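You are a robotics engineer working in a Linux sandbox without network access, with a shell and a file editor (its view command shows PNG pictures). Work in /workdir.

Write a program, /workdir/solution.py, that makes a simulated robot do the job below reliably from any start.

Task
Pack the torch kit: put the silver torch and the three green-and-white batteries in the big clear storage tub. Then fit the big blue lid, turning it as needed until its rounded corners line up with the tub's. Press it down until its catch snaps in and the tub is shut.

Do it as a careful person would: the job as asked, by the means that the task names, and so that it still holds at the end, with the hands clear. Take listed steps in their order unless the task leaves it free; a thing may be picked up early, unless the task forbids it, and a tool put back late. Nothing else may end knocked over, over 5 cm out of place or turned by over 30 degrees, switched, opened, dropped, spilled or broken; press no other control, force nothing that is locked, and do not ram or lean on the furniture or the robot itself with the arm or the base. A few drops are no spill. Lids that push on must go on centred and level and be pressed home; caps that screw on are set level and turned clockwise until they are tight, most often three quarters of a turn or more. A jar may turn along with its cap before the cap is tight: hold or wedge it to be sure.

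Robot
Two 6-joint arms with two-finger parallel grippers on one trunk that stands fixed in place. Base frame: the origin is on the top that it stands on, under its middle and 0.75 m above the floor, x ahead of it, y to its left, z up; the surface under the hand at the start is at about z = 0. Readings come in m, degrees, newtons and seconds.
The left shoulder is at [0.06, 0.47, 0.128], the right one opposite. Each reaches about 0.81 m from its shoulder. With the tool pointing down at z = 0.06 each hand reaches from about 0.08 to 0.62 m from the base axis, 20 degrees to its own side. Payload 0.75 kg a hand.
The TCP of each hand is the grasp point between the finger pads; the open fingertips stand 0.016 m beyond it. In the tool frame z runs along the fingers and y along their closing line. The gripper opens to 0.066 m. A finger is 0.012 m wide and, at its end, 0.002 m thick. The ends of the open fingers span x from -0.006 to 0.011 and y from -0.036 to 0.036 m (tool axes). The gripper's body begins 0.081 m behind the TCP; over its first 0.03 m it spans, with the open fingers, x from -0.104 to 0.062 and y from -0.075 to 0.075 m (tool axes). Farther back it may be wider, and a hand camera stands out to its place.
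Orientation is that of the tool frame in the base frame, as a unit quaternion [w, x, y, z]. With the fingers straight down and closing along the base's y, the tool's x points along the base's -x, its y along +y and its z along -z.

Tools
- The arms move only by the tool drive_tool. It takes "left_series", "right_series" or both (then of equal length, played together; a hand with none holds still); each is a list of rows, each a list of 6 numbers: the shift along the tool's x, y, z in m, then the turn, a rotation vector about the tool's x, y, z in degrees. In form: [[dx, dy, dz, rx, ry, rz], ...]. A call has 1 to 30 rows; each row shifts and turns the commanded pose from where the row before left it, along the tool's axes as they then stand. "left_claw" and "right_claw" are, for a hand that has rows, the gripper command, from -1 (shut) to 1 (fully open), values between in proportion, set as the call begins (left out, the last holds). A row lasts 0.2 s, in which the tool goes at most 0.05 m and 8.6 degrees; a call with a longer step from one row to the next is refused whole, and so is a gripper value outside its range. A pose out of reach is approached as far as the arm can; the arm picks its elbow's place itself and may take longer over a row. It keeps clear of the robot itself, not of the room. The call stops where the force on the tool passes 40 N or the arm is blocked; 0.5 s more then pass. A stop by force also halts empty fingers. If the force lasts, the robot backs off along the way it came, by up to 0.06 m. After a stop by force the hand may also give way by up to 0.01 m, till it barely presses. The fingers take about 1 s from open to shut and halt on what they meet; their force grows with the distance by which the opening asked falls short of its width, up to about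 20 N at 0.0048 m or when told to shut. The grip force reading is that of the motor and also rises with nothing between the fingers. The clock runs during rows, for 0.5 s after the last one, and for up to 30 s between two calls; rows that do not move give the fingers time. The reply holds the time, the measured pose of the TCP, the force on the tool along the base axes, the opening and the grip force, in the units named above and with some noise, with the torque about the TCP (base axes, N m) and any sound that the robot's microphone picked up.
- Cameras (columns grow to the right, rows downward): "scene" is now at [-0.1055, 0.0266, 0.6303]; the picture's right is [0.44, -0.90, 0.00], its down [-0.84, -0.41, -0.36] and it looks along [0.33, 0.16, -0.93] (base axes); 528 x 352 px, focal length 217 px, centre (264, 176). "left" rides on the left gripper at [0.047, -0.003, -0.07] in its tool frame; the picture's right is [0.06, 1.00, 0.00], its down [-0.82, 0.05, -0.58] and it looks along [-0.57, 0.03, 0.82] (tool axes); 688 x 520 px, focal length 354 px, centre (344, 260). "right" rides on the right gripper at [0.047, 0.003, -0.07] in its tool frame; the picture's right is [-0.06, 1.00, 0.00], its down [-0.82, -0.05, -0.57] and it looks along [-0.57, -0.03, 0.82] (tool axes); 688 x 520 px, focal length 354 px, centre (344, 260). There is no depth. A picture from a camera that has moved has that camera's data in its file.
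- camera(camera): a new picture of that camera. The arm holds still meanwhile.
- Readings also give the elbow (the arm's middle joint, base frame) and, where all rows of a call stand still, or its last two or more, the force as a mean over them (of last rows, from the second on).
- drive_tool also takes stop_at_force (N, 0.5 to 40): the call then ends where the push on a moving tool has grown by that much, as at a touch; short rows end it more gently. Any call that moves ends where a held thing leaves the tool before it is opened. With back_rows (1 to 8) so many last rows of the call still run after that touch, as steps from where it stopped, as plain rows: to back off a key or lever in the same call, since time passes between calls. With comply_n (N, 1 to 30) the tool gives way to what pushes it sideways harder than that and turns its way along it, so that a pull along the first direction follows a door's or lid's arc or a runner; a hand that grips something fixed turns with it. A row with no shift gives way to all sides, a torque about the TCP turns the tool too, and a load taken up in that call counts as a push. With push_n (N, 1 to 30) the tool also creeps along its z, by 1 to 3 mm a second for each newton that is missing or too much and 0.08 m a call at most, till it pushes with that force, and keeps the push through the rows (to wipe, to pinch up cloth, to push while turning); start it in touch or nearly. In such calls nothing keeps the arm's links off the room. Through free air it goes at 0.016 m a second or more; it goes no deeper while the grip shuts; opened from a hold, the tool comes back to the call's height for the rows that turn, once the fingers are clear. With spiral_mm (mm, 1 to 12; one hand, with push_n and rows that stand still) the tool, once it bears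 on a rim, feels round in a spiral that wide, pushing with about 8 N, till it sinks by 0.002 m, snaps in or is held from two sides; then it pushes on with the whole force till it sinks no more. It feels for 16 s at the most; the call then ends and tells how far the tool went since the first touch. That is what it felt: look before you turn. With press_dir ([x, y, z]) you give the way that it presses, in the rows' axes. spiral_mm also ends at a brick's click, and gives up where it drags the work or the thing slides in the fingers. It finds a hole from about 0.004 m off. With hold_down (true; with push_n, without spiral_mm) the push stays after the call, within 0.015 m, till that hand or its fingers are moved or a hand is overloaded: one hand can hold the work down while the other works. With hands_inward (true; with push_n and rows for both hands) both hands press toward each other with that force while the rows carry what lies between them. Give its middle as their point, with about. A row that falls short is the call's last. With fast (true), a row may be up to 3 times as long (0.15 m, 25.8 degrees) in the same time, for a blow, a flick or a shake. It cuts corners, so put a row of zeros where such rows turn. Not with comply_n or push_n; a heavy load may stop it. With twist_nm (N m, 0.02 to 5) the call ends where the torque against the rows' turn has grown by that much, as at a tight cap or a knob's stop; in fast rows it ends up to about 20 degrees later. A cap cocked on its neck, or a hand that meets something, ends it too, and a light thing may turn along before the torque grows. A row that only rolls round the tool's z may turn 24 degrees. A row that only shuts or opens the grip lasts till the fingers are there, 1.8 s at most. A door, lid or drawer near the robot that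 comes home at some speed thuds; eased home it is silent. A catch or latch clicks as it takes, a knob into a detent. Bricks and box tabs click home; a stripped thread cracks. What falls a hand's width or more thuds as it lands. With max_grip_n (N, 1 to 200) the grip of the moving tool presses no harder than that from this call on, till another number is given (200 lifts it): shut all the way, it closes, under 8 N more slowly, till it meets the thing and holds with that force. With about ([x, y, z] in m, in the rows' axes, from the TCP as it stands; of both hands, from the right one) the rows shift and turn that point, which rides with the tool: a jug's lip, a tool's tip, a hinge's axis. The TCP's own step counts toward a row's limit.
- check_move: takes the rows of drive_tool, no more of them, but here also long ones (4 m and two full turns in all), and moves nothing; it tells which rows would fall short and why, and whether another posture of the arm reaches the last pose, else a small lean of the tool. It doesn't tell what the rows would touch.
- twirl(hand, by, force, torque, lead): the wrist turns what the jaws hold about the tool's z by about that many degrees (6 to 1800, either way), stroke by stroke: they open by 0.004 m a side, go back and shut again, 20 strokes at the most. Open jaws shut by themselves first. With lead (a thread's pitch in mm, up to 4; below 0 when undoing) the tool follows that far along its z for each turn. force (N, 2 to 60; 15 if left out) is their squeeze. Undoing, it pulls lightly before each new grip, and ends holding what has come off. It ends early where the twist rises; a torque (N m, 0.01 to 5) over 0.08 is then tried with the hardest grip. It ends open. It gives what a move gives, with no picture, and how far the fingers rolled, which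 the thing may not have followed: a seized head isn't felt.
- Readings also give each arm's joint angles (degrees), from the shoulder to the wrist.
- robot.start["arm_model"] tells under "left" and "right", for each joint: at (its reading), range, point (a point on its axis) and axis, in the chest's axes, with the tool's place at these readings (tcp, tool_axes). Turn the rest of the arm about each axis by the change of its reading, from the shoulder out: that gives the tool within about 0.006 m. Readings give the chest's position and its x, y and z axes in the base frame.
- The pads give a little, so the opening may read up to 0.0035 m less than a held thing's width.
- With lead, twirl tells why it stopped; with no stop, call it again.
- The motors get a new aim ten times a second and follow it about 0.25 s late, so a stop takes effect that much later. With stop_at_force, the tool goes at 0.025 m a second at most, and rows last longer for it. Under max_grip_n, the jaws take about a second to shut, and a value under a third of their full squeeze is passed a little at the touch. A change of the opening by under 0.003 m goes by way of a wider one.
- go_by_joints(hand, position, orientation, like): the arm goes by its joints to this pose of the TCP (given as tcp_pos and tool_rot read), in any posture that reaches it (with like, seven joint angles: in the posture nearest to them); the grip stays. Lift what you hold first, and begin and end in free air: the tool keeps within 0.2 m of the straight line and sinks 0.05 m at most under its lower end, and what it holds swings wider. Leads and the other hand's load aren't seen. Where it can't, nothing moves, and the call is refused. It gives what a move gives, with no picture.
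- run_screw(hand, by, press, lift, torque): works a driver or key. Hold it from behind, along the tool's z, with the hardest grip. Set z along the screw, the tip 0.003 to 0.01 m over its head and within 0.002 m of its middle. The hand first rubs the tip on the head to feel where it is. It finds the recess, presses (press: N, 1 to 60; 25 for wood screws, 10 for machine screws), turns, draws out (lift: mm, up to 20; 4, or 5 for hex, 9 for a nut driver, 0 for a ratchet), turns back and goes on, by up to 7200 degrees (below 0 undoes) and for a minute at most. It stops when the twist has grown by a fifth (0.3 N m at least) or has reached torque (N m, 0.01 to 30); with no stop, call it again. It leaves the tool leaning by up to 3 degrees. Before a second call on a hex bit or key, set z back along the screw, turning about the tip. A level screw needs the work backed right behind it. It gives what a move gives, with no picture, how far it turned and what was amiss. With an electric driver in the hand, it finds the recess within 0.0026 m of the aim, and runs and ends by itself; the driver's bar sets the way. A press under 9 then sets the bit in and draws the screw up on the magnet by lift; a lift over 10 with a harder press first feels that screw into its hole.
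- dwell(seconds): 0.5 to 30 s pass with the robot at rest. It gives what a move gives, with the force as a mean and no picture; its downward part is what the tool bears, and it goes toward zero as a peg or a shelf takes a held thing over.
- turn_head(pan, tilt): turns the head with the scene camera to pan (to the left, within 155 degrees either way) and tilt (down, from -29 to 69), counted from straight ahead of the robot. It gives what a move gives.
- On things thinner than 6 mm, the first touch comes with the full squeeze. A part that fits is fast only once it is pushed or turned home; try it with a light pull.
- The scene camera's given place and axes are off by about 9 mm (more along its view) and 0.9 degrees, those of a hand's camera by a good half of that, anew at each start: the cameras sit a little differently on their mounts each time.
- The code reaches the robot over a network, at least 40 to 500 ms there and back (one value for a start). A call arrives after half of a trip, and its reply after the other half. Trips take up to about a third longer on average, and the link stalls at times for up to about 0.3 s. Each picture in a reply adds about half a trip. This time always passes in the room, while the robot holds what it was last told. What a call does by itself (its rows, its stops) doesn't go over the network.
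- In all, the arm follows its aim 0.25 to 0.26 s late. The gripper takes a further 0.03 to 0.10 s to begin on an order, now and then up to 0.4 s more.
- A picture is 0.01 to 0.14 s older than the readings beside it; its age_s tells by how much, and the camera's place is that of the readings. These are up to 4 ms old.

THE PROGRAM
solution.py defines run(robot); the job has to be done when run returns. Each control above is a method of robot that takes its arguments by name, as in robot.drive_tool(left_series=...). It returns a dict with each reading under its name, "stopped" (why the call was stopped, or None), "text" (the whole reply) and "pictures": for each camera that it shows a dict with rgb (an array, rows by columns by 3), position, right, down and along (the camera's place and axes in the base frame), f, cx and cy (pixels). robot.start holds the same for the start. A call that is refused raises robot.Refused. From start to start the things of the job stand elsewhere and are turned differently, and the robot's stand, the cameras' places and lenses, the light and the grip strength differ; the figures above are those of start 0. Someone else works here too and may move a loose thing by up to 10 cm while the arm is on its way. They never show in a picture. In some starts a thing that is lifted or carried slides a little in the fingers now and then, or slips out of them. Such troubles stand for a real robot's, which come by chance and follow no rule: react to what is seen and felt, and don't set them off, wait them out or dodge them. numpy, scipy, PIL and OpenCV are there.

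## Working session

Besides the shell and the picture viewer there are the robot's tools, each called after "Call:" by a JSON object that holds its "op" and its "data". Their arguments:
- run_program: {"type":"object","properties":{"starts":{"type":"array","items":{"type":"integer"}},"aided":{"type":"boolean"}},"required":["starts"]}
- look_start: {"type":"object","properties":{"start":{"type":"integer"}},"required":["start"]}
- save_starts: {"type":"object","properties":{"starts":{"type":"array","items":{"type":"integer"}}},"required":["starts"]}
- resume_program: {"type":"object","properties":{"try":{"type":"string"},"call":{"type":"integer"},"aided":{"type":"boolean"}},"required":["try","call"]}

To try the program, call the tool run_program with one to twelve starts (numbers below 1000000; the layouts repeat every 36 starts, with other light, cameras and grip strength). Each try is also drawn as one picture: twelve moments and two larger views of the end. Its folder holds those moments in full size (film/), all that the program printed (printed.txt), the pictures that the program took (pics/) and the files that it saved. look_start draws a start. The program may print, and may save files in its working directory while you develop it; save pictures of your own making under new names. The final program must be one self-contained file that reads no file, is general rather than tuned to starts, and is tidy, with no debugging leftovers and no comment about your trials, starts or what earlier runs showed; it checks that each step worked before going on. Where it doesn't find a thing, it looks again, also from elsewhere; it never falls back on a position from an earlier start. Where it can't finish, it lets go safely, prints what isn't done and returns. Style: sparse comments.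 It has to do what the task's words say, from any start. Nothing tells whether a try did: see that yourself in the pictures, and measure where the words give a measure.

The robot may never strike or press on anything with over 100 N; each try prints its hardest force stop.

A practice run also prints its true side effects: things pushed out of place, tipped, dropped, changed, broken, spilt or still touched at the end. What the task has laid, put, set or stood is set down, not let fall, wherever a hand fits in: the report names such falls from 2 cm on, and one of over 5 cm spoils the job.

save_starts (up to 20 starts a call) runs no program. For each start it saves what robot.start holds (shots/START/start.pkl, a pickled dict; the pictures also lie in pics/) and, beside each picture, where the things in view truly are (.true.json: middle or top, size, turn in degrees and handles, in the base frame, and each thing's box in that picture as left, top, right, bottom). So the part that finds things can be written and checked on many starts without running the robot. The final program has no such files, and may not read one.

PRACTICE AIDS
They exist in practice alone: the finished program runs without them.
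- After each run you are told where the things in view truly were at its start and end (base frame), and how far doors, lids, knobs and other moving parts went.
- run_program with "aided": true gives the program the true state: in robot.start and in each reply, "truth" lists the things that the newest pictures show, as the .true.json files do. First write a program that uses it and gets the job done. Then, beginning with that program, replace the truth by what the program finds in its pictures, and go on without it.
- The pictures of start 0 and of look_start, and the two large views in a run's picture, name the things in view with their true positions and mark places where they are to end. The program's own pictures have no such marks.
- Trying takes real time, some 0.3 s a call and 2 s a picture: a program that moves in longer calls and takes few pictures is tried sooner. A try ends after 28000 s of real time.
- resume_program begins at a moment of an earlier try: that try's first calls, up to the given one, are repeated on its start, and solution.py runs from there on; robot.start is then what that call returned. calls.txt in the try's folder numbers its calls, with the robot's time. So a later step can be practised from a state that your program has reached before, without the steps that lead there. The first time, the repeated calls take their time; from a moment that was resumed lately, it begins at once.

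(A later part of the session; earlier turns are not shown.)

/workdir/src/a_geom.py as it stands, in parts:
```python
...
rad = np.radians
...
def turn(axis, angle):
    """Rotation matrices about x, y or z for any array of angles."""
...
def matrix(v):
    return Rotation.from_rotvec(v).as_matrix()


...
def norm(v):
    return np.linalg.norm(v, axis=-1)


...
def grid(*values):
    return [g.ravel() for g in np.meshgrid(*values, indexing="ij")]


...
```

```bash
cd /workdir; ls; ls dev src runs; cat src/a_geom.py; cat dev/xlib.py
```

```text
dev
pics
runs
shots
solution.py
src
start0
dev:
crop.py
e1.py
e10.py
e2.py
e3.py
e4.py
e5.py
e6.py
e7.py
e8.py
e9.py
fit0.py
kin0.py
m.png
m2.png
mont.py
ov.py
ov.txt
ov0.png
ov1.png
ov2.png
ov2.py
ov3.png
xlib.py

runs:
003_start1
004_start1
006_start1
007_start1
008_start2
009_start2
010_start2
011_start1
012_start2
013_start2
014_start2
015_start6

src:
a_geom.py
"""Packs a torch and three batteries into a clear tub, then fits its lid and presses it shut."""
import itertools
from dataclasses import dataclass, field

import cv2
import numpy as np
from scipy import ndimage
from scipy.spatial.transform import Rotation

rad = np.radians
UP = np.array([0.0, 0.0, 1.0])
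DOWN = np.diag([-1.0, 1.0, -1.0])


# ---------------------------------------------------------------- geometry

def turn(axis, angle):
    """Rotation matrices about x, y or z for any array of angles."""
    angle = np.asarray(angle, float)
    k = "xyz".index(axis)
    i, j = (k + 1) % 3, (k + 2) % 3
    m = np.zeros(angle.shape + (3, 3))
    m[..., k, k] = 1
    m[..., i, i] = m[..., j, j] = np.cos(angle)
    m[..., j, i] = np.sin(angle)
    m[..., i, j] = -np.sin(angle)
    return m


def attitude(yaw, roll=0.0, pitch=0.0):
    """Tool pointing down, turned by yaw, leaned across its jaws by roll and along them by pitch."""
    return turn("z", yaw) @ DOWN @ turn("x", roll) @ turn("y", pitch)


def rotvec(m):
    return Rotation.from_matrix(m).as_rotvec()


def matrix(v):
    return Rotation.from_rotvec(v).as_matrix()


def wrap(angle, period=2 * np.pi):
    return (angle + period / 2) % period - period / 2


def norm(v):
    return np.linalg.norm(v, axis=-1)


def heading(angle):
    return np.stack([np.cos(angle), np.sin(angle), np.zeros_like(angle, float)], -1)


def grid(*values):
    return [g.ravel() for g in np.meshgrid(*values, indexing="ij")]


def to_segment(points, a, b):
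    ab = b - a
    t = np.clip(((points - a) * ab).sum(-1) / ((ab * ab).sum(-1) + 1e-12), 0, 1)
    return norm(points - a - t[..., None] * ab)


def line(p0, r0, p1, r1, shares):
    """Poses along the straight way between two poses."""
    shares = np.asarray(shares, float)[:, None]
    return p0 + shares * (p1 - p0), r0 @ matrix(shares * rotvec(r0.T @ r1))


class Linkage:
    """Kinematics of one arm. Angles: azimuth, upper arm, elbow, forearm roll, wrist bend, tool roll."""

    def __init__(self, model, chest):
        used = [0, 1, 3, 4, 5, 6]
        points = np.array(model["point"])[used] + chest
        tcp = np.array(model["tcp"]) + chest
        self.shoulder = points[1]
        self.upper = norm(points[2] - points[1])
        self.fore = norm(points[4] - points[2])
        self.hand = norm(tcp - points[4])
        q = self.inverse(tcp, np.array(model["tool_axes"]).T)
        sign = np.sign((self.axes(q) * np.array(model["axis"])[used]).sum(-1))
        travel = rad(np.array(model["range"])[used] - np.array(model["at"])[used, None])
        ends = q[:, None] + sign[:, None] * travel
        self.low, self.high = ends.min(1) + rad(3), ends.max(1) - rad(3)
        self.low[2], self.low[4] = rad(22), rad(15)

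    def joints(self, q):
        plane = turn("z", q[..., 0])
        elbow = self.shoulder + self.upper * (plane @ turn("y", q[..., 1]))[..., 2]
        forearm = plane @ turn("y", q[..., 1] + q[..., 2])
        return elbow, elbow + self.fore * forearm[..., 2], forearm

    def forward(self, q):
        _, wrist, forearm = self.joints(q)
        r = forearm @ turn("z", q[..., 3]) @ turn("y", q[..., 4]) @ turn("z", q[..., 5])
        return wrist + self.hand * r[..., 2], r

    def axes(self, q):
        forearm = self.joints(q)[2]
        bend = forearm @ turn("z", q[3])
        return np.array([UP, forearm[:, 1], forearm[:, 1], forearm[:, 2], bend[:, 1], self.forward(q)[1][:, 2]])

    def inverse(self, p, r):
        w = p - self.hand * r[..., 2] - self.shoulder
        azimuth = np.arctan2(w[..., 1], w[..., 0])
        cos = ((w * w).sum(-1) - self.upper ** 2 - self.fore ** 2) / (2 * self.upper * self.fore)
        elbow = np.arccos(np.clip(cos, -1, 1))
        upper = np.arctan2(norm(w[..., :2]), w[..., 2]) - np.arctan2(
            self.fore * np.sin(elbow), self.upper + self.fore * np.cos(elbow))
        m = np.swapaxes(turn("z", azimuth) @ turn("y", upper + elbow), -1, -2) @ r
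        return np.stack([azimuth, upper, elbow, np.arctan2(m[..., 1, 2], m[..., 0, 2]),
                         np.arccos(np.clip(m[..., 2, 2], -1, 1)), np.arctan2(m[..., 2, 1], -m[..., 2, 0])], -1)

    def within(self, q):
        return ((q >= self.low) & (q <= self.high)).all(-1)
import numpy as np, pickle, time
from scipy.spatial.transform import Rotation as Rot
np.set_printoptions(precision=4, suppress=True, linewidth=200)
def q2R(q): return Rot.from_quat([q[1],q[2],q[3],q[0]]).as_matrix()
def R2q(R):
    q=Rot.from_matrix(R).as_quat(); return [float(q[3]),float(q[0]),float(q[1]),float(q[2])]
DOWN=np.diag([-1.,1,-1])
def ori(yaw=0,pitch=0,roll=0):
    # yaw about base z; pitch>0 leans fingers toward the tool's +x (camera looks more straight down)
    return Rot.from_euler('z',yaw,degrees=True).as_matrix()@DOWN@Rot.from_euler('YX',[pitch,roll],degrees=True).as_matrix()
class X:
    def __init__(s,robot):
        s.r=robot; s.last=robot.start; s.log=[]; s.calls=[]; s.quiet=False; s.mute=False
        s.cmd={h:s.pose(h) for h in ('left','right')}
    def pose(s,h,r=None):
        r=r or s.last
        return np.array(r[h+'_tcp_pos']),q2R(r[h+'_tool_rot'])
    def rows(s,h,p,R,step=0.04,ang=8,n=None,frm=None):
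        p0,R0=frm or s.cmd[h]
        rv=Rot.from_matrix(R0.T@R).as_rotvec()
        n=n or int(max(1,np.ceil(np.linalg.norm(p-p0)/step),np.ceil(np.degrees(np.linalg.norm(rv))/ang)))
        out=[];Rc=R0
        for i in range(n):
            d=Rc.T@(p-p0)/n
            out.append([float(v) for v in d]+[float(v) for v in np.degrees(rv/n)])
            Rc=Rc@Rot.from_rotvec(rv/n).as_matrix()
        return out
    def move(s,h,p,R=None,step=0.04,ang=8,hold=0,verbose=False,**kw):
        p=np.array(p,float); R=s.cmd[h][1] if R is None else R
        rows=s.rows(h,p,R,step,ang)+[[0.]*6]*hold
        while rows:
            r=s.r.drive_tool(**{h+'_series':rows[:30]},**kw); rows=rows[30:]
            s.last=r
        mp,mR=s.pose(h)
        s.calls.append(dict(h=h,p=p,R=R,frm=s.cmd[h],kw=kw,r={k:v for k,v in r.items() if k not in ('pictures','text')}))
        if r['stopped']:
            p0=s.cmd[h][0]; u=(p-p0)/max(1e-9,np.linalg.norm(p-p0))
            s.cmd[h]=(p0+u*((mp-p0)@u),R) if 'as much as' in r['stopped'] else (mp,mR)
        else: s.cmd[h]=(p,R)
        ex=[l for l in r['text'].split('\n') if not l.startswith(('left','right','chest','head','time_s','stops so','stopped in'))]
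        if ex: print('   >>',ex)
        if not s.mute and (not s.quiet or r['stopped']): print(h,'t %.1f'%r['time_s'],'cmd',p,'err mm',np.round((mp-p)*1e3,1),'rot',np.round(np.degrees(Rot.from_matrix(mR@R.T).as_rotvec()),1),'F',r[h+'_ft_force'],'w',r[h+'_width'],'g',r[h+'_gripper_force'],(r['stopped'] or '')[30:70])
        if verbose: print(r['text'])
        return r
    def cam(s,c,tag=''):
        r=s.r.camera(camera=c); 
        s.log.append(dict(tag=tag,cam=c,reply={k:v for k,v in r.items()},last={k:v for k,v in s.last.items() if k!='pictures'}))
        return r
    def save(s,name='log.pkl'):
        pickle.dump(s.log,open(name,'wb')); pickle.dump(s.calls,open('calls.pkl','wb'))
    def servo(s,h,p,R,n=3,tol=0.0012,**kw):
        p=np.array(p); s.quiet=True
        s.move(h,p,R,**kw)
        for i in range(n):
            mp,mR=s.pose(h)
            if np.linalg.norm(mp-p)<tol: break
            s.move(h,s.cmd[h][0]+p-mp,R@mR.T@s.cmd[h][1])
        s.quiet=False
        mp,mR=s.pose(h)
        print('servo',h,p,np.round((mp-p)*1e3,1),np.round(np.degrees(Rot.from_matrix(mR@R.T).as_rotvec()),1))
    def rel(s,h,d,**kw): return s.move(h,s.cmd[h][0]+d,**kw)
    def tr(s,r,*names):
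        print('   truth',[(t['name'][:9],t['centre'],t['yaw'],t['tilt'],t['foot_top_z']) for t in r.get('truth',[]) if t['name'] in names])
```

```bash
cd /workdir; cat dev/e10.py; ls runs/015_start6 runs/015_start6/pics | head -80; cat runs/015_start6/printed.txt | head -60
```

```text
def look(eye,target,spin=0):
    # tool pose whose camera at eye looks at target; spin: picture roll
    d=np.array(target,float)-eye; d/=norm(d)
    yaw=np.arctan2(d[1],d[0]) if norm(d[:2])>0.05 else 0
    off=np.arccos(-d[2])
    R=attitude(yaw,0,rad(35)-off)
    R=matrix(d*rad(spin))@R
    return np.array(eye)-R@[0.047,0,-0.07],R
def run(robot):
    x=X(robot); x.mute=True
    T={t['name']:t for t in robot.start['truth']}
    tub=np.array(T['clear storage tub']['centre']); lid=np.array(T['blue tub lid']['centre'])
    K={h:Linkage(robot.start['arm_model'][h],np.array(robot.start['chest position'])) for h in ('left','right')}
    rng=np.random.default_rng(SEED)
    box=np.array([[a,b,c] for a in (-0.11,0.062) for b in (-0.08,0.08) for c in (-0.08,-0.2)]+[[0,-.04,.016],[0,.04,.016]])
    def safe(h,q):
        p,R=K[h].forward(q); P=p[:,None]+np.einsum('nij,kj->nki',R,box); el,wr,_=K[h].joints(q)
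        return K[h].within(q).all() and P[...,0].max()<0.405 and P[...,2].min()>0.14 and norm(P[...,:2]).min()>0.09 and P[...,1].max()<0.46 and norm((P-K[h].shoulder)[...,:2]).min()>0.13 and wr[:,0].max()<0.37
    def go(h,p,R):
        q0=K[h].inverse(*x.cmd[h]); q1=K[h].inverse(p,R)
        n=int(np.ceil(np.abs(q1-q0).sum()/rad(5)))+1
        qs=q0+np.linspace(0,1,n+1)[1:,None]*(q1-q0)
        if not safe(h,qs[min(3,n-1):]): return False
        rows=[];cur=x.cmd[h]
        for pp,RR in zip(*K[h].forward(qs)):
            rows+=x.rows(h,pp,RR,step=0.045,frm=cur); cur=(pp,RR)
        if any('every row' not in robot.check_move(**{h+'_series':x.rows(h,p,R,n=1)})['text'] for _ in (0,)): return False
        while rows:
            r=robot.drive_tool(**{h+'_series':rows[:30]}); rows=rows[30:]; x.last=r
            if r['stopped']: print(r['stopped']); x.save(); raise SystemExit
        x.calls.append(dict(h=h,p=p,R=R,frm=x.cmd[h],kw={},r={k:v for k,v in r.items() if k not in ('pictures','text')}))
        x.cmd[h]=(p,R); return True
    def views(h,tg,n):
        k=0
        for tries in range(5000):
            az=rng.uniform(-np.pi,np.pi); off=rad(rng.uniform(0,58)); dist=rng.uniform(0.27,0.42)
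            eye=tg+dist*(heading(az)*np.sin(off)+UP*np.cos(off))
            p,R=look(eye,tg,rng.uniform(-60,60) if off>rad(25) else rng.uniform(-180,180))
            R2=R@turn('y',rad(-4)); p=eye-R2@[0.047,0,-0.07]
            if go(h,p,R2):
                x.cam(h,'view'); k+=1
                if k>=n: break
    x.move('right',[0.27,-0.42,0.3],ori(0))
    x.cam('scene')
    views('left',tub,16)
    x.move('left',[0.2,0.33,0.28],ori(-60))
    views('right',lid,12); views('right',tub,4)
    x.move('right',[0.25,-0.3,0.26],ori(0))
    # small random moves: friction data
    for h,p in (('right',[0.25,-0.15,0.2]),('left',[0.2,0.25,0.2])):
        x.move(h,p,ori(0,-20 if h=='right' else 0,-9))
        q=K[h].inverse(*x.cmd[h])
        for i in range(25):
            pp,RR=K[h].forward(q+rad(rng.uniform(-1.6,1.6,6)))
            x.move(h,pp,RR)
            if i%8==7: x.move(h,pp,RR,hold=20)
    if HAND:
        x.move('left',[0.2,0.22,0.27],ori(-90,-50))
        for y in (0,90,45):
            x.move('right',[0.2,-0.1,0.2],ori(y)); x.cam('left','hand'); x.cam('scene','hand')
        x.move('right',[0.3,-0.25,0.2],ori(0,-60),right_claw=-0.9)
        x.rel('right',[0.08,0,0],step=0.01); x.mute=False
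        x.rel('right',[0.06,0,0],step=0.002,stop_at_force=12); print(x.pose('right')); x.cam('scene','wall'); x.cam('right','wall')
        x.rel('right',[-0.1,0,0],step=0.01)
    x.save()
SEED=int(time.time())%1000
HAND=True
runs/015_start6:
calls.pkl
calls.txt
film
film.png
log.pkl
pics
printed.txt
solution.py

runs/015_start6/pics:
000_left.json
000_left.png
000_right.json
000_right.png
000_scene.json
000_scene.png
002_scene.json
002_scene.png
005_left.json
005_left.png
012_left.json
012_left.png
018_left.json
018_left.png
022_left.json
022_left.png
025_left.json
025_left.png
032_left.json
032_left.png
036_left.json
036_left.png
041_left.json
041_left.png
045_left.json
045_left.png
050_left.json
050_left.png
056_left.json
056_left.png
061_left.json
061_left.png
066_left.json
066_left.png
071_left.json
071_left.png
075_left.json
075_left.png
078_left.json
078_left.png
083_right.json
083_right.png
088_right.json
088_right.png
091_right.json
091_right.png
095_right.json
095_right.png
098_right.json
098_right.png
102_right.json
102_right.png
105_right.json
105_right.png
109_right.json
109_right.png
112_right.json
112_right.png
117_right.json
117_right.png
120_right.json
120_right.png
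124_right.json
124_right.png
128_right.json
128_right.png
132_right.json
132_right.png
136_right.json
right t 340.1 cmd [ 0.44 -0.25  0.2 ] err mm [-27.   -2.8   1. ] rot [ 0.7  0.4 -0.4] F [-2.9, 0.7, 1.8] w 0.0028 g 0.0 : the force on the tool changed by as mu
(array([ 0.413 , -0.2528,  0.201 ]), array([[-0.5061,  0.0064,  0.8624],
       [ 0.0144,  0.9999,  0.001 ],
       [-0.8623,  0.0129, -0.5062]]))
right t 343.6 cmd [ 0.313 -0.25   0.2  ] err mm [1.8 0.3 0.9] rot [ 0.2  0.1 -0. ] F [6.0, 9.4, -0.3] w 0.0028 g 0.1 
```

```bash
cd /workdir; cat dev/mont.py; python dev/mont.py dev/m.png 4 0.55 $(ls runs/015_start6/pics/0[0-7]*_left.png | tail -16); python dev/mont.py dev/m2.png 4 0.55 $(ls runs/015_start6/pics/*_right.png | tail -17 | head -16); cat runs/015_start6/pics/005_left.json; cat shots/6/pics/000_scene.true.json | head -60
```

```text
import sys, cv2, numpy as np, os
# usage: mont.py out cols scale files...
out,cols,sc=sys.argv[1],int(sys.argv[2]),float(sys.argv[3])
ims=[]
for f in sys.argv[4:]:
    im=cv2.imread(f); im=cv2.resize(im,None,fx=sc,fy=sc,interpolation=cv2.INTER_AREA if sc<1 else cv2.INTER_CUBIC)
    cv2.putText(im,os.path.basename(f)[:-4],(4,16),0,0.5,(0,255,255),1); ims.append(im)
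H=max(i.shape[0] for i in ims);W=max(i.shape[1] for i in ims)
ims=[cv2.copyMakeBorder(i,0,H-i.shape[0],0,W-i.shape[1],0) for i in ims]
while len(ims)%cols: ims.append(np.zeros_like(ims[0]))
cv2.imwrite(out,np.vstack([np.hstack(ims[i:i+cols]) for i in range(0,len(ims),cols)]))
{"position": [0.1602, 0.0625, 0.3552], "right": [-0.1462, 0.8802, -0.4516], "down": [0.8867, 0.319, 0.3346], "along": [0.4386, -0.3516, -0.8271], "f": 354.4, "cx": 344.0, "cy": 260.0, "age_s": 0.023}{"time_s": 0.0, "things": [{"name": "torch", "centre": [0.231, 0.139, 0.022], "size": [0.167, 0.044, 0.044], "yaw": 47.0, "tilt": 0, "foot_top_z": [0.0, 0.044], "handles": [[0.216, 0.121, 0.018]], "box": [177, 166, 231, 214]}, {"name": "clear storage tub", "centre": [0.29, -0.08, 0.054], "size": [0.241, 0.241, 0.108], "yaw": -90.0, "tilt": 0, "foot_top_z": [0.0, 0.109], "box": [240, 113, 341, 205]}, {"name": "battery", "centre": [0.108, 0.202, 0.007], "size": [0.05, 0.014, 0.014], "yaw": -67.0, "tilt": 0, "foot_top_z": [0.0, 0.014], "box": [164, 232, 186, 246]}, {"name": "battery", "centre": [0.271, 0.286, 0.007], "size": [0.05, 0.014, 0.014], "yaw": 160.0, "tilt": 0, "foot_top_z": [0.0, 0.014], "box": [145, 172, 159, 189]}, {"name": "battery", "centre": [0.17, 0.259, 0.007], "size": [0.05, 0.014, 0.014], "yaw": -30.0, "tilt": 0, "foot_top_z": [0.0, 0.014], "box": [147, 206, 164, 225]}, {"name": "eraser", "centre": [0.34, 0.3, 0.006], "size": [0.062, 0.022, 0.012], "yaw": -90.0, "tilt": 0, "foot_top_z": [0.0, 0.012], "box": [140, 155, 164, 164]}, {"name": "surface spray bottle", "centre": [0.325, 0.57, 0.112], "size": [0.099, 0.052, 0.225], "yaw": 0.0, "tilt": 0, "foot_top_z": [0.0, 0.225], "box": [0, 102, 66, 177]}, {"name": "blue tub lid", "centre": [0.29, -0.37, 0.007], "size": [0.257, 0.257, 0.014],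 "yaw": -90.0, "tilt": 0, "foot_top_z": [0.0, 0.014], "box": [339, 132, 441, 212]}]}
```

View /workdir/dev/m.png

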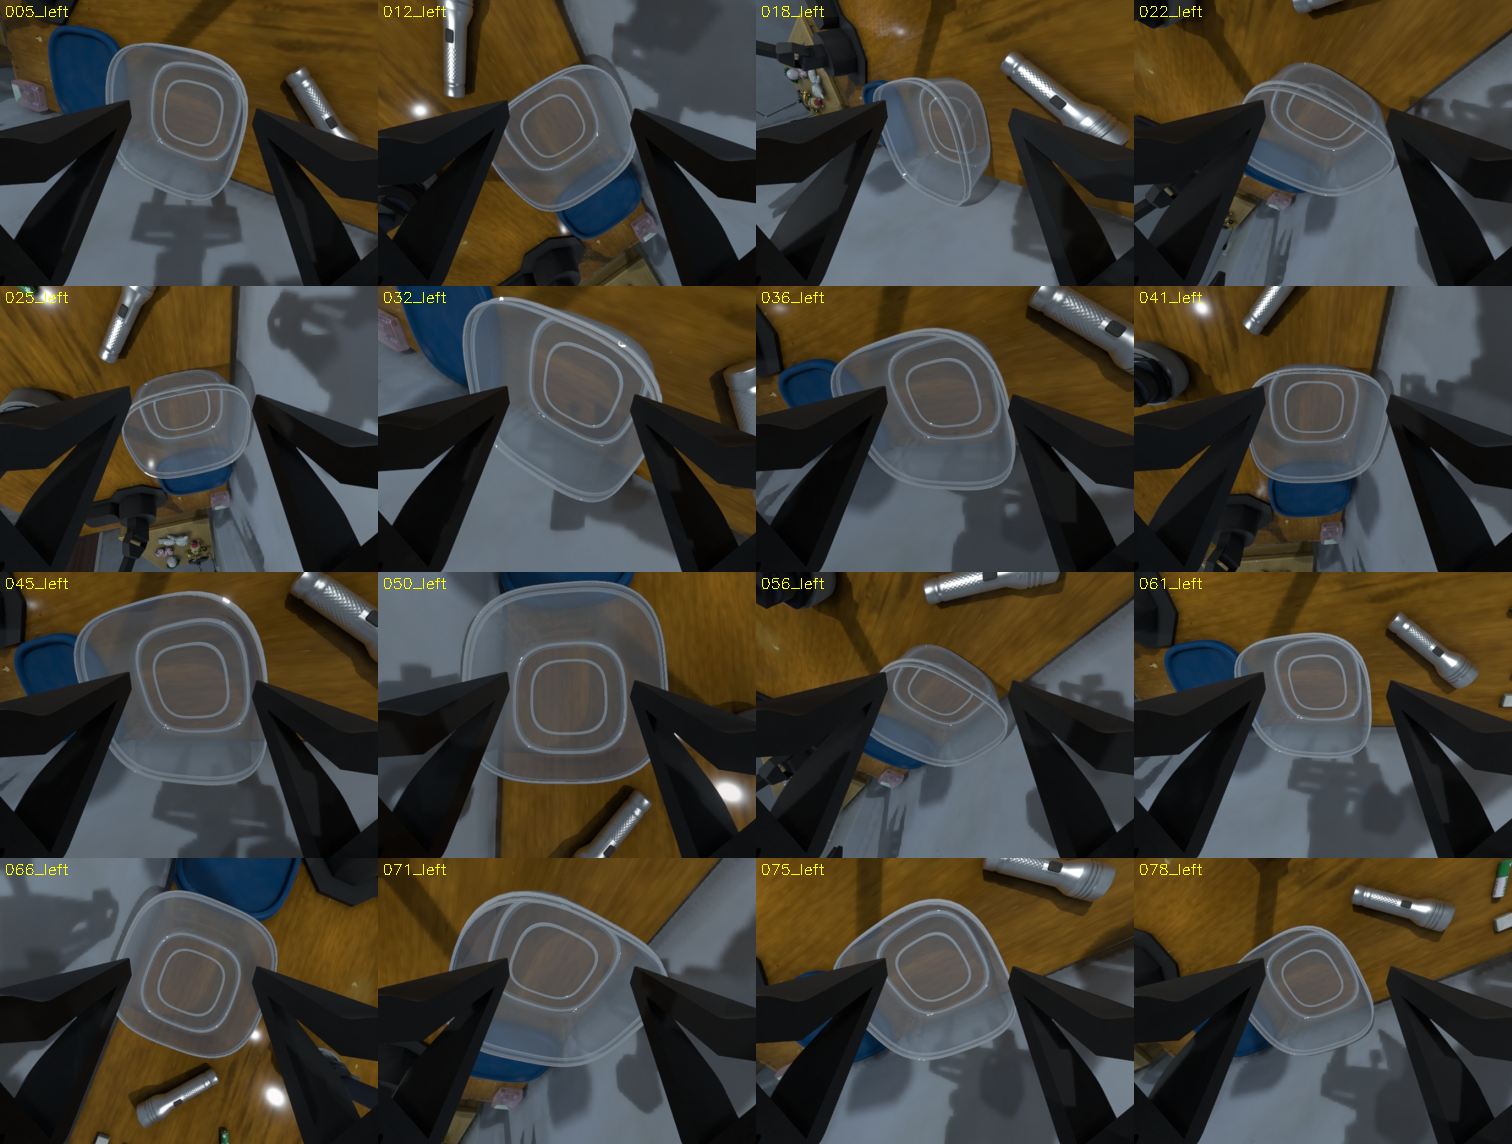

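View /workdir/dev/m2.png

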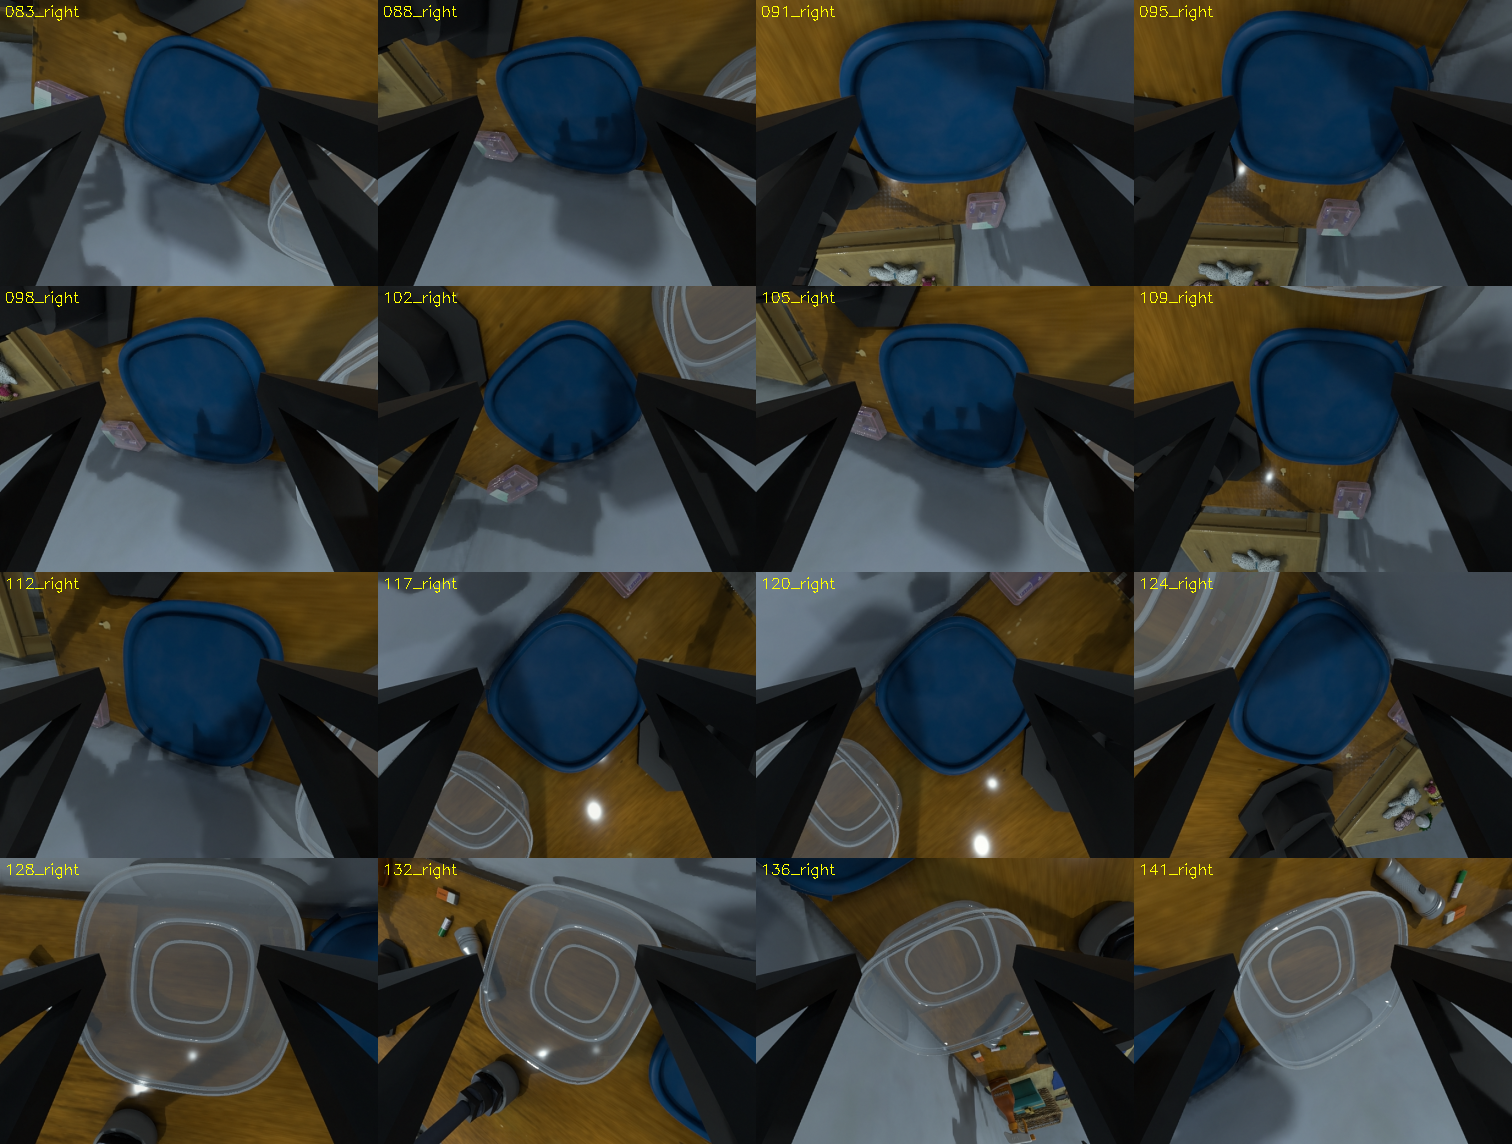

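```bash
cd /workdir; cat dev/crop.py; python - <<'E'
import cv2, numpy as np
a=cv2.imread('runs/015_start6/pics/050_left.png')[0:420,130:560]
b=cv2.imread('runs/015_start6/pics/025_left.png')[120:380,200:480]
a=cv2.resize(a,None,fx=2,fy=2,interpolation=cv2.INTER_CUBIC)
b=cv2.resize(b,None,fx=840/260,fy=840/260,interpolation=cv2.INTER_CUBIC)
im=np.hstack([a,b[:840]])
im=np.clip(im.astype(float)*1.6,0,255).astype(np.uint8)
cv2.imwrite('dev/m.png',im)
E
```

```text
import sys, cv2, numpy as np
# crop.py out  file x0 y0 x1 y1 scale gamma [file ...]
a=sys.argv[2:]; ims=[]
while a:
    f,x0,y0,x1,y1,sc,g=a[:7]; a=a[7:]
    im=cv2.imread(f)[int(y0):int(y1),int(x0):int(x1)]
    im=(255*(im/255.)**float(g)).astype(np.uint8)
    ims.append(cv2.resize(im,None,fx=float(sc),fy=float(sc),interpolation=cv2.INTER_CUBIC))
H=max(i.shape[0] for i in ims)
cv2.imwrite(sys.argv[1],np.hstack([cv2.copyMakeBorder(i,0,H-i.shape[0],0,4,0) for i in ims]))
```

View /workdir/dev/m.png

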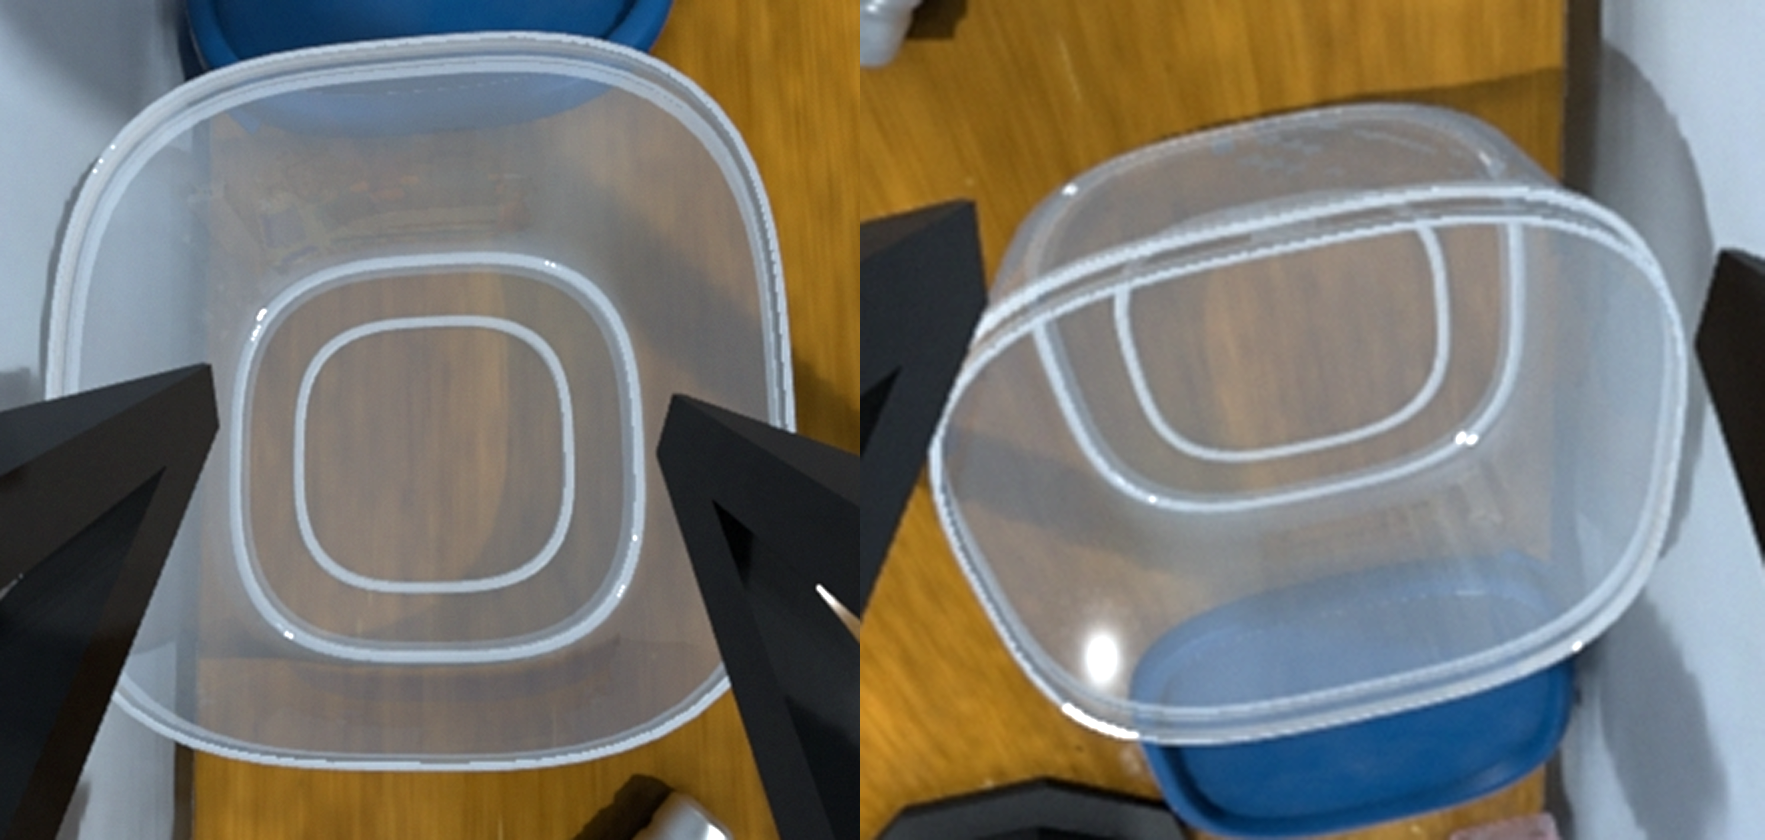

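```bash
mkdir -p /workdir/dev && cd /workdir && cat > dev/ba.py <<'E'
import sys, pickle, numpy as np, cv2
from scipy import ndimage, optimize, sparse
exec(open('src/a_geom.py').read())
np.set_printoptions(precision=4, suppress=True, linewidth=200)
L=pickle.load(open('runs/015_start6/log.pkl','rb'))
V=[l for l in L if l['tag']=='view']
tubV=V[:16]+V[28:]
def ring(a,n,z,N=120):
    t=(np.arange(N)+.5)*2*np.pi/N
    r=a/(abs(np.cos(t))**n+abs(np.sin(t))**n)**(1/n)
    return np.stack([r*np.cos(t),r*np.sin(t),np.full(N,z)],-1)
def cam(l):
    p=l['reply']['pictures'][l['cam']]
    R=np.array([p['right'],p['down'],p['along']]).T
    R=Rotation.from_matrix(R).as_matrix()
    return np.array(p['position']),R,p['f'],np.array([p['cx'],p['cy']]),p['rgb']
def proj(P,c,d):
    pos,R,f,cc,_=c
    X=(P-pos-d[:3])@(matrix(d[3:])@R)
    return X[:,:2]/X[:,2:]*f+cc-0.5
C=np.array([0.29,-0.08,0])
shape=np.array([[0.113,3.1,0.107],[0.119,3.1,0.098],[0.08,3.1,0.004],[0.055,3.1,0.004]])
def pts(shape): return [ring(*s)+C for s in shape]
cams=[cam(l) for l in tubV]
def ridge(rgb):
    b=rgb[...,2].astype(np.float32)
    g=cv2.GaussianBlur(b,(0,0),0.9)
    return g, np.clip(g-cv2.morphologyEx(g,cv2.MORPH_OPEN,cv2.getStructuringElement(cv2.MORPH_ELLIPSE,(9,9))),0,25)
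G=[ridge(c[4]) for c in cams]
def samp(im,uv): return ndimage.map_coordinates(im,[uv[...,1],uv[...,0]],order=1,mode='nearest')
D=np.zeros((len(cams),6))
def coarse(i,shape):
    best=None; r=cv2.GaussianBlur(G[i][1],(0,0),2)
    uv=np.vstack([proj(P,cams[i],np.zeros(6)) for P in pts(shape)]); m=uv.mean(0)
    dx,dy=grid(np.arange(-44,45,2.),np.arange(-44,45,2.))
    for s in (0.94,0.97,1,1.03,1.06,1.09):
      for a in (-4,-2,0,2,4):
        u=(uv-m)@turn('z',rad(a))[:2,:2].T*s+m
        U=np.round(u[None,::2]+np.stack([dx,dy],-1)[:,None]).astype(int)
        sc=r[np.clip(U[...,1],0,519),np.clip(U[...,0],0,687)].mean(1); k=sc.argmax()
        if best is None or sc[k]>best[0]: best=(sc[k],u+[dx[k],dy[k]])
    P=np.vstack(pts(shape))
    return optimize.least_squares(lambda d:np.r_[(proj(P,cams[i],d)-best[1]).ravel()/20,d[:3]/0.01,d[3:]/0.05],np.zeros(6),x_scale=0.01).x
def match(i,shape,d,w):
    out=[]
    for P in pts(shape):
        uv=proj(P,cams[i],d); t=np.roll(uv,-1,0)-np.roll(uv,1,0); t/=norm(t)[:,None]; n=t[:,::-1]*[1,-1]
        s=np.arange(-w-3,w+3.01,0.25)
        pr=np.mean([samp(G[i][0],uv[:,None]+s[:,None]*n[:,None]+k*t[:,None]) for k in (-2,-1,0,1,2)],0)
        rs=np.minimum(pr[:,12:-12]-pr[:,:-24],pr[:,12:-12]-pr[:,24:]); r2=2*pr[:,12:-12]-pr[:,2:-22]-pr[:,22:-2]
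        k=(r2-0.6*s[12:-12]**2*(3/w)**2).argmax(1); ix=np.arange(len(k))
        ok=(rs[ix,k]>3)&(k>0)&(k<rs.shape[1]-1)&(pr.min(1)>0)
        out.append((uv+s[12:-12][k][:,None]*n,n,ok))
    return out
def res(i,shape,d,M):
    return np.concatenate([(((proj(P,cams[i],d)-m[0])*m[1]).sum(-1))*m[2] for P,m in zip(pts(shape),M)])
if __name__=='__main__':
    for i in range(len(cams)): D[i]=coarse(i,shape)
    for w in (6,6,5,4,3,3,2.5,2,2,2):
        Ms=[match(i,shape,D[i],w) for i in range(len(cams))]
        def F(x):
            sh=x[:12].reshape(4,3); d=x[12:].reshape(-1,6)
            return np.concatenate([np.r_[res(i,sh,d[i],Ms[i]),d[i,:3]/0.03,d[i,3:]/0.1] for i in range(len(cams))]+[[(sh[1,0]-0.119)*1e5,(sh[0,2]-0.107)*1e5]])
        n=len(cams); S=sparse.lil_matrix((n*486+2,12+6*n)); S[:,:12]=1
        for i in range(n): S[i*486:(i+1)*486,12+6*i:18+6*i]=1
        o=optimize.least_squares(F,np.r_[shape.ravel(),D.ravel()],jac_sparsity=S,loss='soft_l1',f_scale=0.5,x_scale='jac',max_nfev=15)
        shape=o.x[:12].reshape(4,3); D=o.x[12:].reshape(-1,6)
        print(w,shape.ravel(),np.median(abs(o.fun[o.fun!=0])))
    for i in range(n): print(i,np.round(D[i,:3]*1e3,1),np.round(np.degrees(D[i,3:]),2),[int(m[2].sum()) for m in Ms[i]],np.round(np.median(abs(res(i,shape,D[i],Ms[i]))[res(i,shape,D[i],Ms[i])!=0]),2))
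    pickle.dump((shape,D),open('dev/ba.pkl','wb'))
    ims=[]
    for i in (0,3,4,9,14,16):
        im=cv2.resize(cv2.convertScaleAbs(cams[i][4][...,::-1],alpha=1.5),None,fx=2,fy=2,interpolation=cv2.INTER_CUBIC)
        for P in pts(shape):
            for u in proj(P,cams[i],D[i]): cv2.circle(im,tuple(np.round((u*2+0.5)*16).astype(int)),20,(0,0,255),-1,cv2.LINE_AA,4)
        m=proj(C[None]+[0,0,.06],cams[i],D[i])[0].astype(int)*2
        im=cv2.copyMakeBorder(im,300,300,300,300,0); ims.append(im[m[1]:m[1]+600,m[0]:m[0]+600])
    cv2.imwrite('dev/m.png',np.vstack([np.hstack(ims[:3]),np.hstack(ims[3:])]))
E
time python dev/ba.py
```

```text
6 [0.1157 3.0974 0.107  0.119  3.1274 0.102  0.0846 2.7934 0.0004 0.0563 3.3756 0.0032] 1.3613455642735985
6 [ 0.1184  3.1346  0.107   0.119   3.2104  0.1054  0.0886  2.7687 -0.0003  0.058   3.4191  0.0028] 1.0101670559158975
5 [0.1189 3.1623 0.107  0.119  3.1785 0.1068 0.0903 2.9342 0.0027 0.0594 3.3334 0.0044] 0.5953419490104891
4 [0.119  3.1122 0.107  0.119  3.1156 0.107  0.0915 3.0445 0.0056 0.0606 3.257  0.0061] 0.417531913468421
3 [0.119  3.0848 0.107  0.119  3.0851 0.107  0.0925 3.0938 0.0056 0.0615 3.2141 0.0062] 0.33706053564220695
3 [0.119  3.0662 0.107  0.119  3.0646 0.107  0.0929 3.1225 0.0051 0.0619 3.1832 0.0058] 0.3290694697910974
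2.5 [0.119  3.0631 0.107  0.119  3.0628 0.107  0.0931 3.1253 0.0048 0.0621 3.1583 0.0054] 0.2838589461434224
2 [0.119  3.0561 0.107  0.119  3.056  0.107  0.0931 3.1158 0.0047 0.0621 3.1501 0.0052] 0.25501063402867985
2 [0.119  3.0574 0.107  0.119  3.0573 0.107  0.0931 3.1096 0.0047 0.0622 3.1358 0.0051] 0.25230612536997893
2 [0.119  3.0621 0.107  0.119  3.062  0.107  0.0931 3.1117 0.0048 0.0623 3.1269 0.0051] 0.25236628738990446
0 [ 7.7 -3.6 18.4] [2.61 0.31 0.53] [85, 85, 46, 60] 0.28
1 [-1.1 -7.6  9.5] [ 3.34 -0.68  1.57] [91, 91, 92, 120] 0.25
2 [11.1 -3.2 19. ] [ 3.89  1.26 -2.67] [82, 82, 89, 105] 0.34
3 [1.4 3.9 0.2] [ 1.69  0.09 -0.28] [87, 87, 82, 108] 0.24
4 [-0.3  4.1  2. ] [2.09 0.12 0.87] [119, 119, 87, 94] 0.23
5 [ -9.2 -10.2  11.7] [ 2.52 -2.61  2.04] [66, 66, 9, 17] 0.33
6 [ 0.3 -3.9 20.9] [ 2.66 -0.24  1.1 ] [52, 52, 35, 44] 0.46
7 [ 1.3 -9.4 10.2] [ 3.55 -0.2   1.2 ] [96, 96, 97, 120] 0.25
8 [ 8.6  9.4 14.3] [0.49 0.52 0.21] [58, 58, 37, 46] 0.34
9 [-3.3  3.1 -3.6] [ 1.56 -1.53 -0.02] [80, 80, 111, 120] 0.25
10 [0.9 3.6 1. ] [ 1.77 -0.29  0.32] [91, 91, 87, 90] 0.24
11 [ 8.5 -4.3 20.1] [2.44 0.06 0.91] [93, 93, 42, 58] 0.33
12 [ 1.5  3.2 -1.3] [ 2.06 -1.12  0.98] [95, 95, 120, 120] 0.22
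13 [-0.1  2.3  1.2] [ 1.26 -0.87  1.09] [36, 36, 65, 107] 0.26
14 [-17.8  27.8 -11. ] [-1.51 -4.45 -0.96] [47, 47, 54, 53] 0.69
15 [  4.9 -10.1   7.1] [ 3.02 -0.27  1.42] [97, 97, 110, 120] 0.25
16 [-34.1  -9.1 -12.6] [ 1.48 -5.62 -2.67] [43, 43, 73, 99] 0.53
17 [-17.1   7.4  -2.3] [-0.82 -2.87  1.02] [73, 73, 30, 48] 0.54
18 [ 1.8 16.5  1.3] [ 0.19 -0.57 -0.86] [83, 83, 14, 29] 0.22
19 [ 1.5 10.2  1.1] [ 0.54 -2.37 -1.24] [72, 72, 28, 47] 0.25
real	1m27.280s
user	1m18.741s
sys	0m3.584s
```

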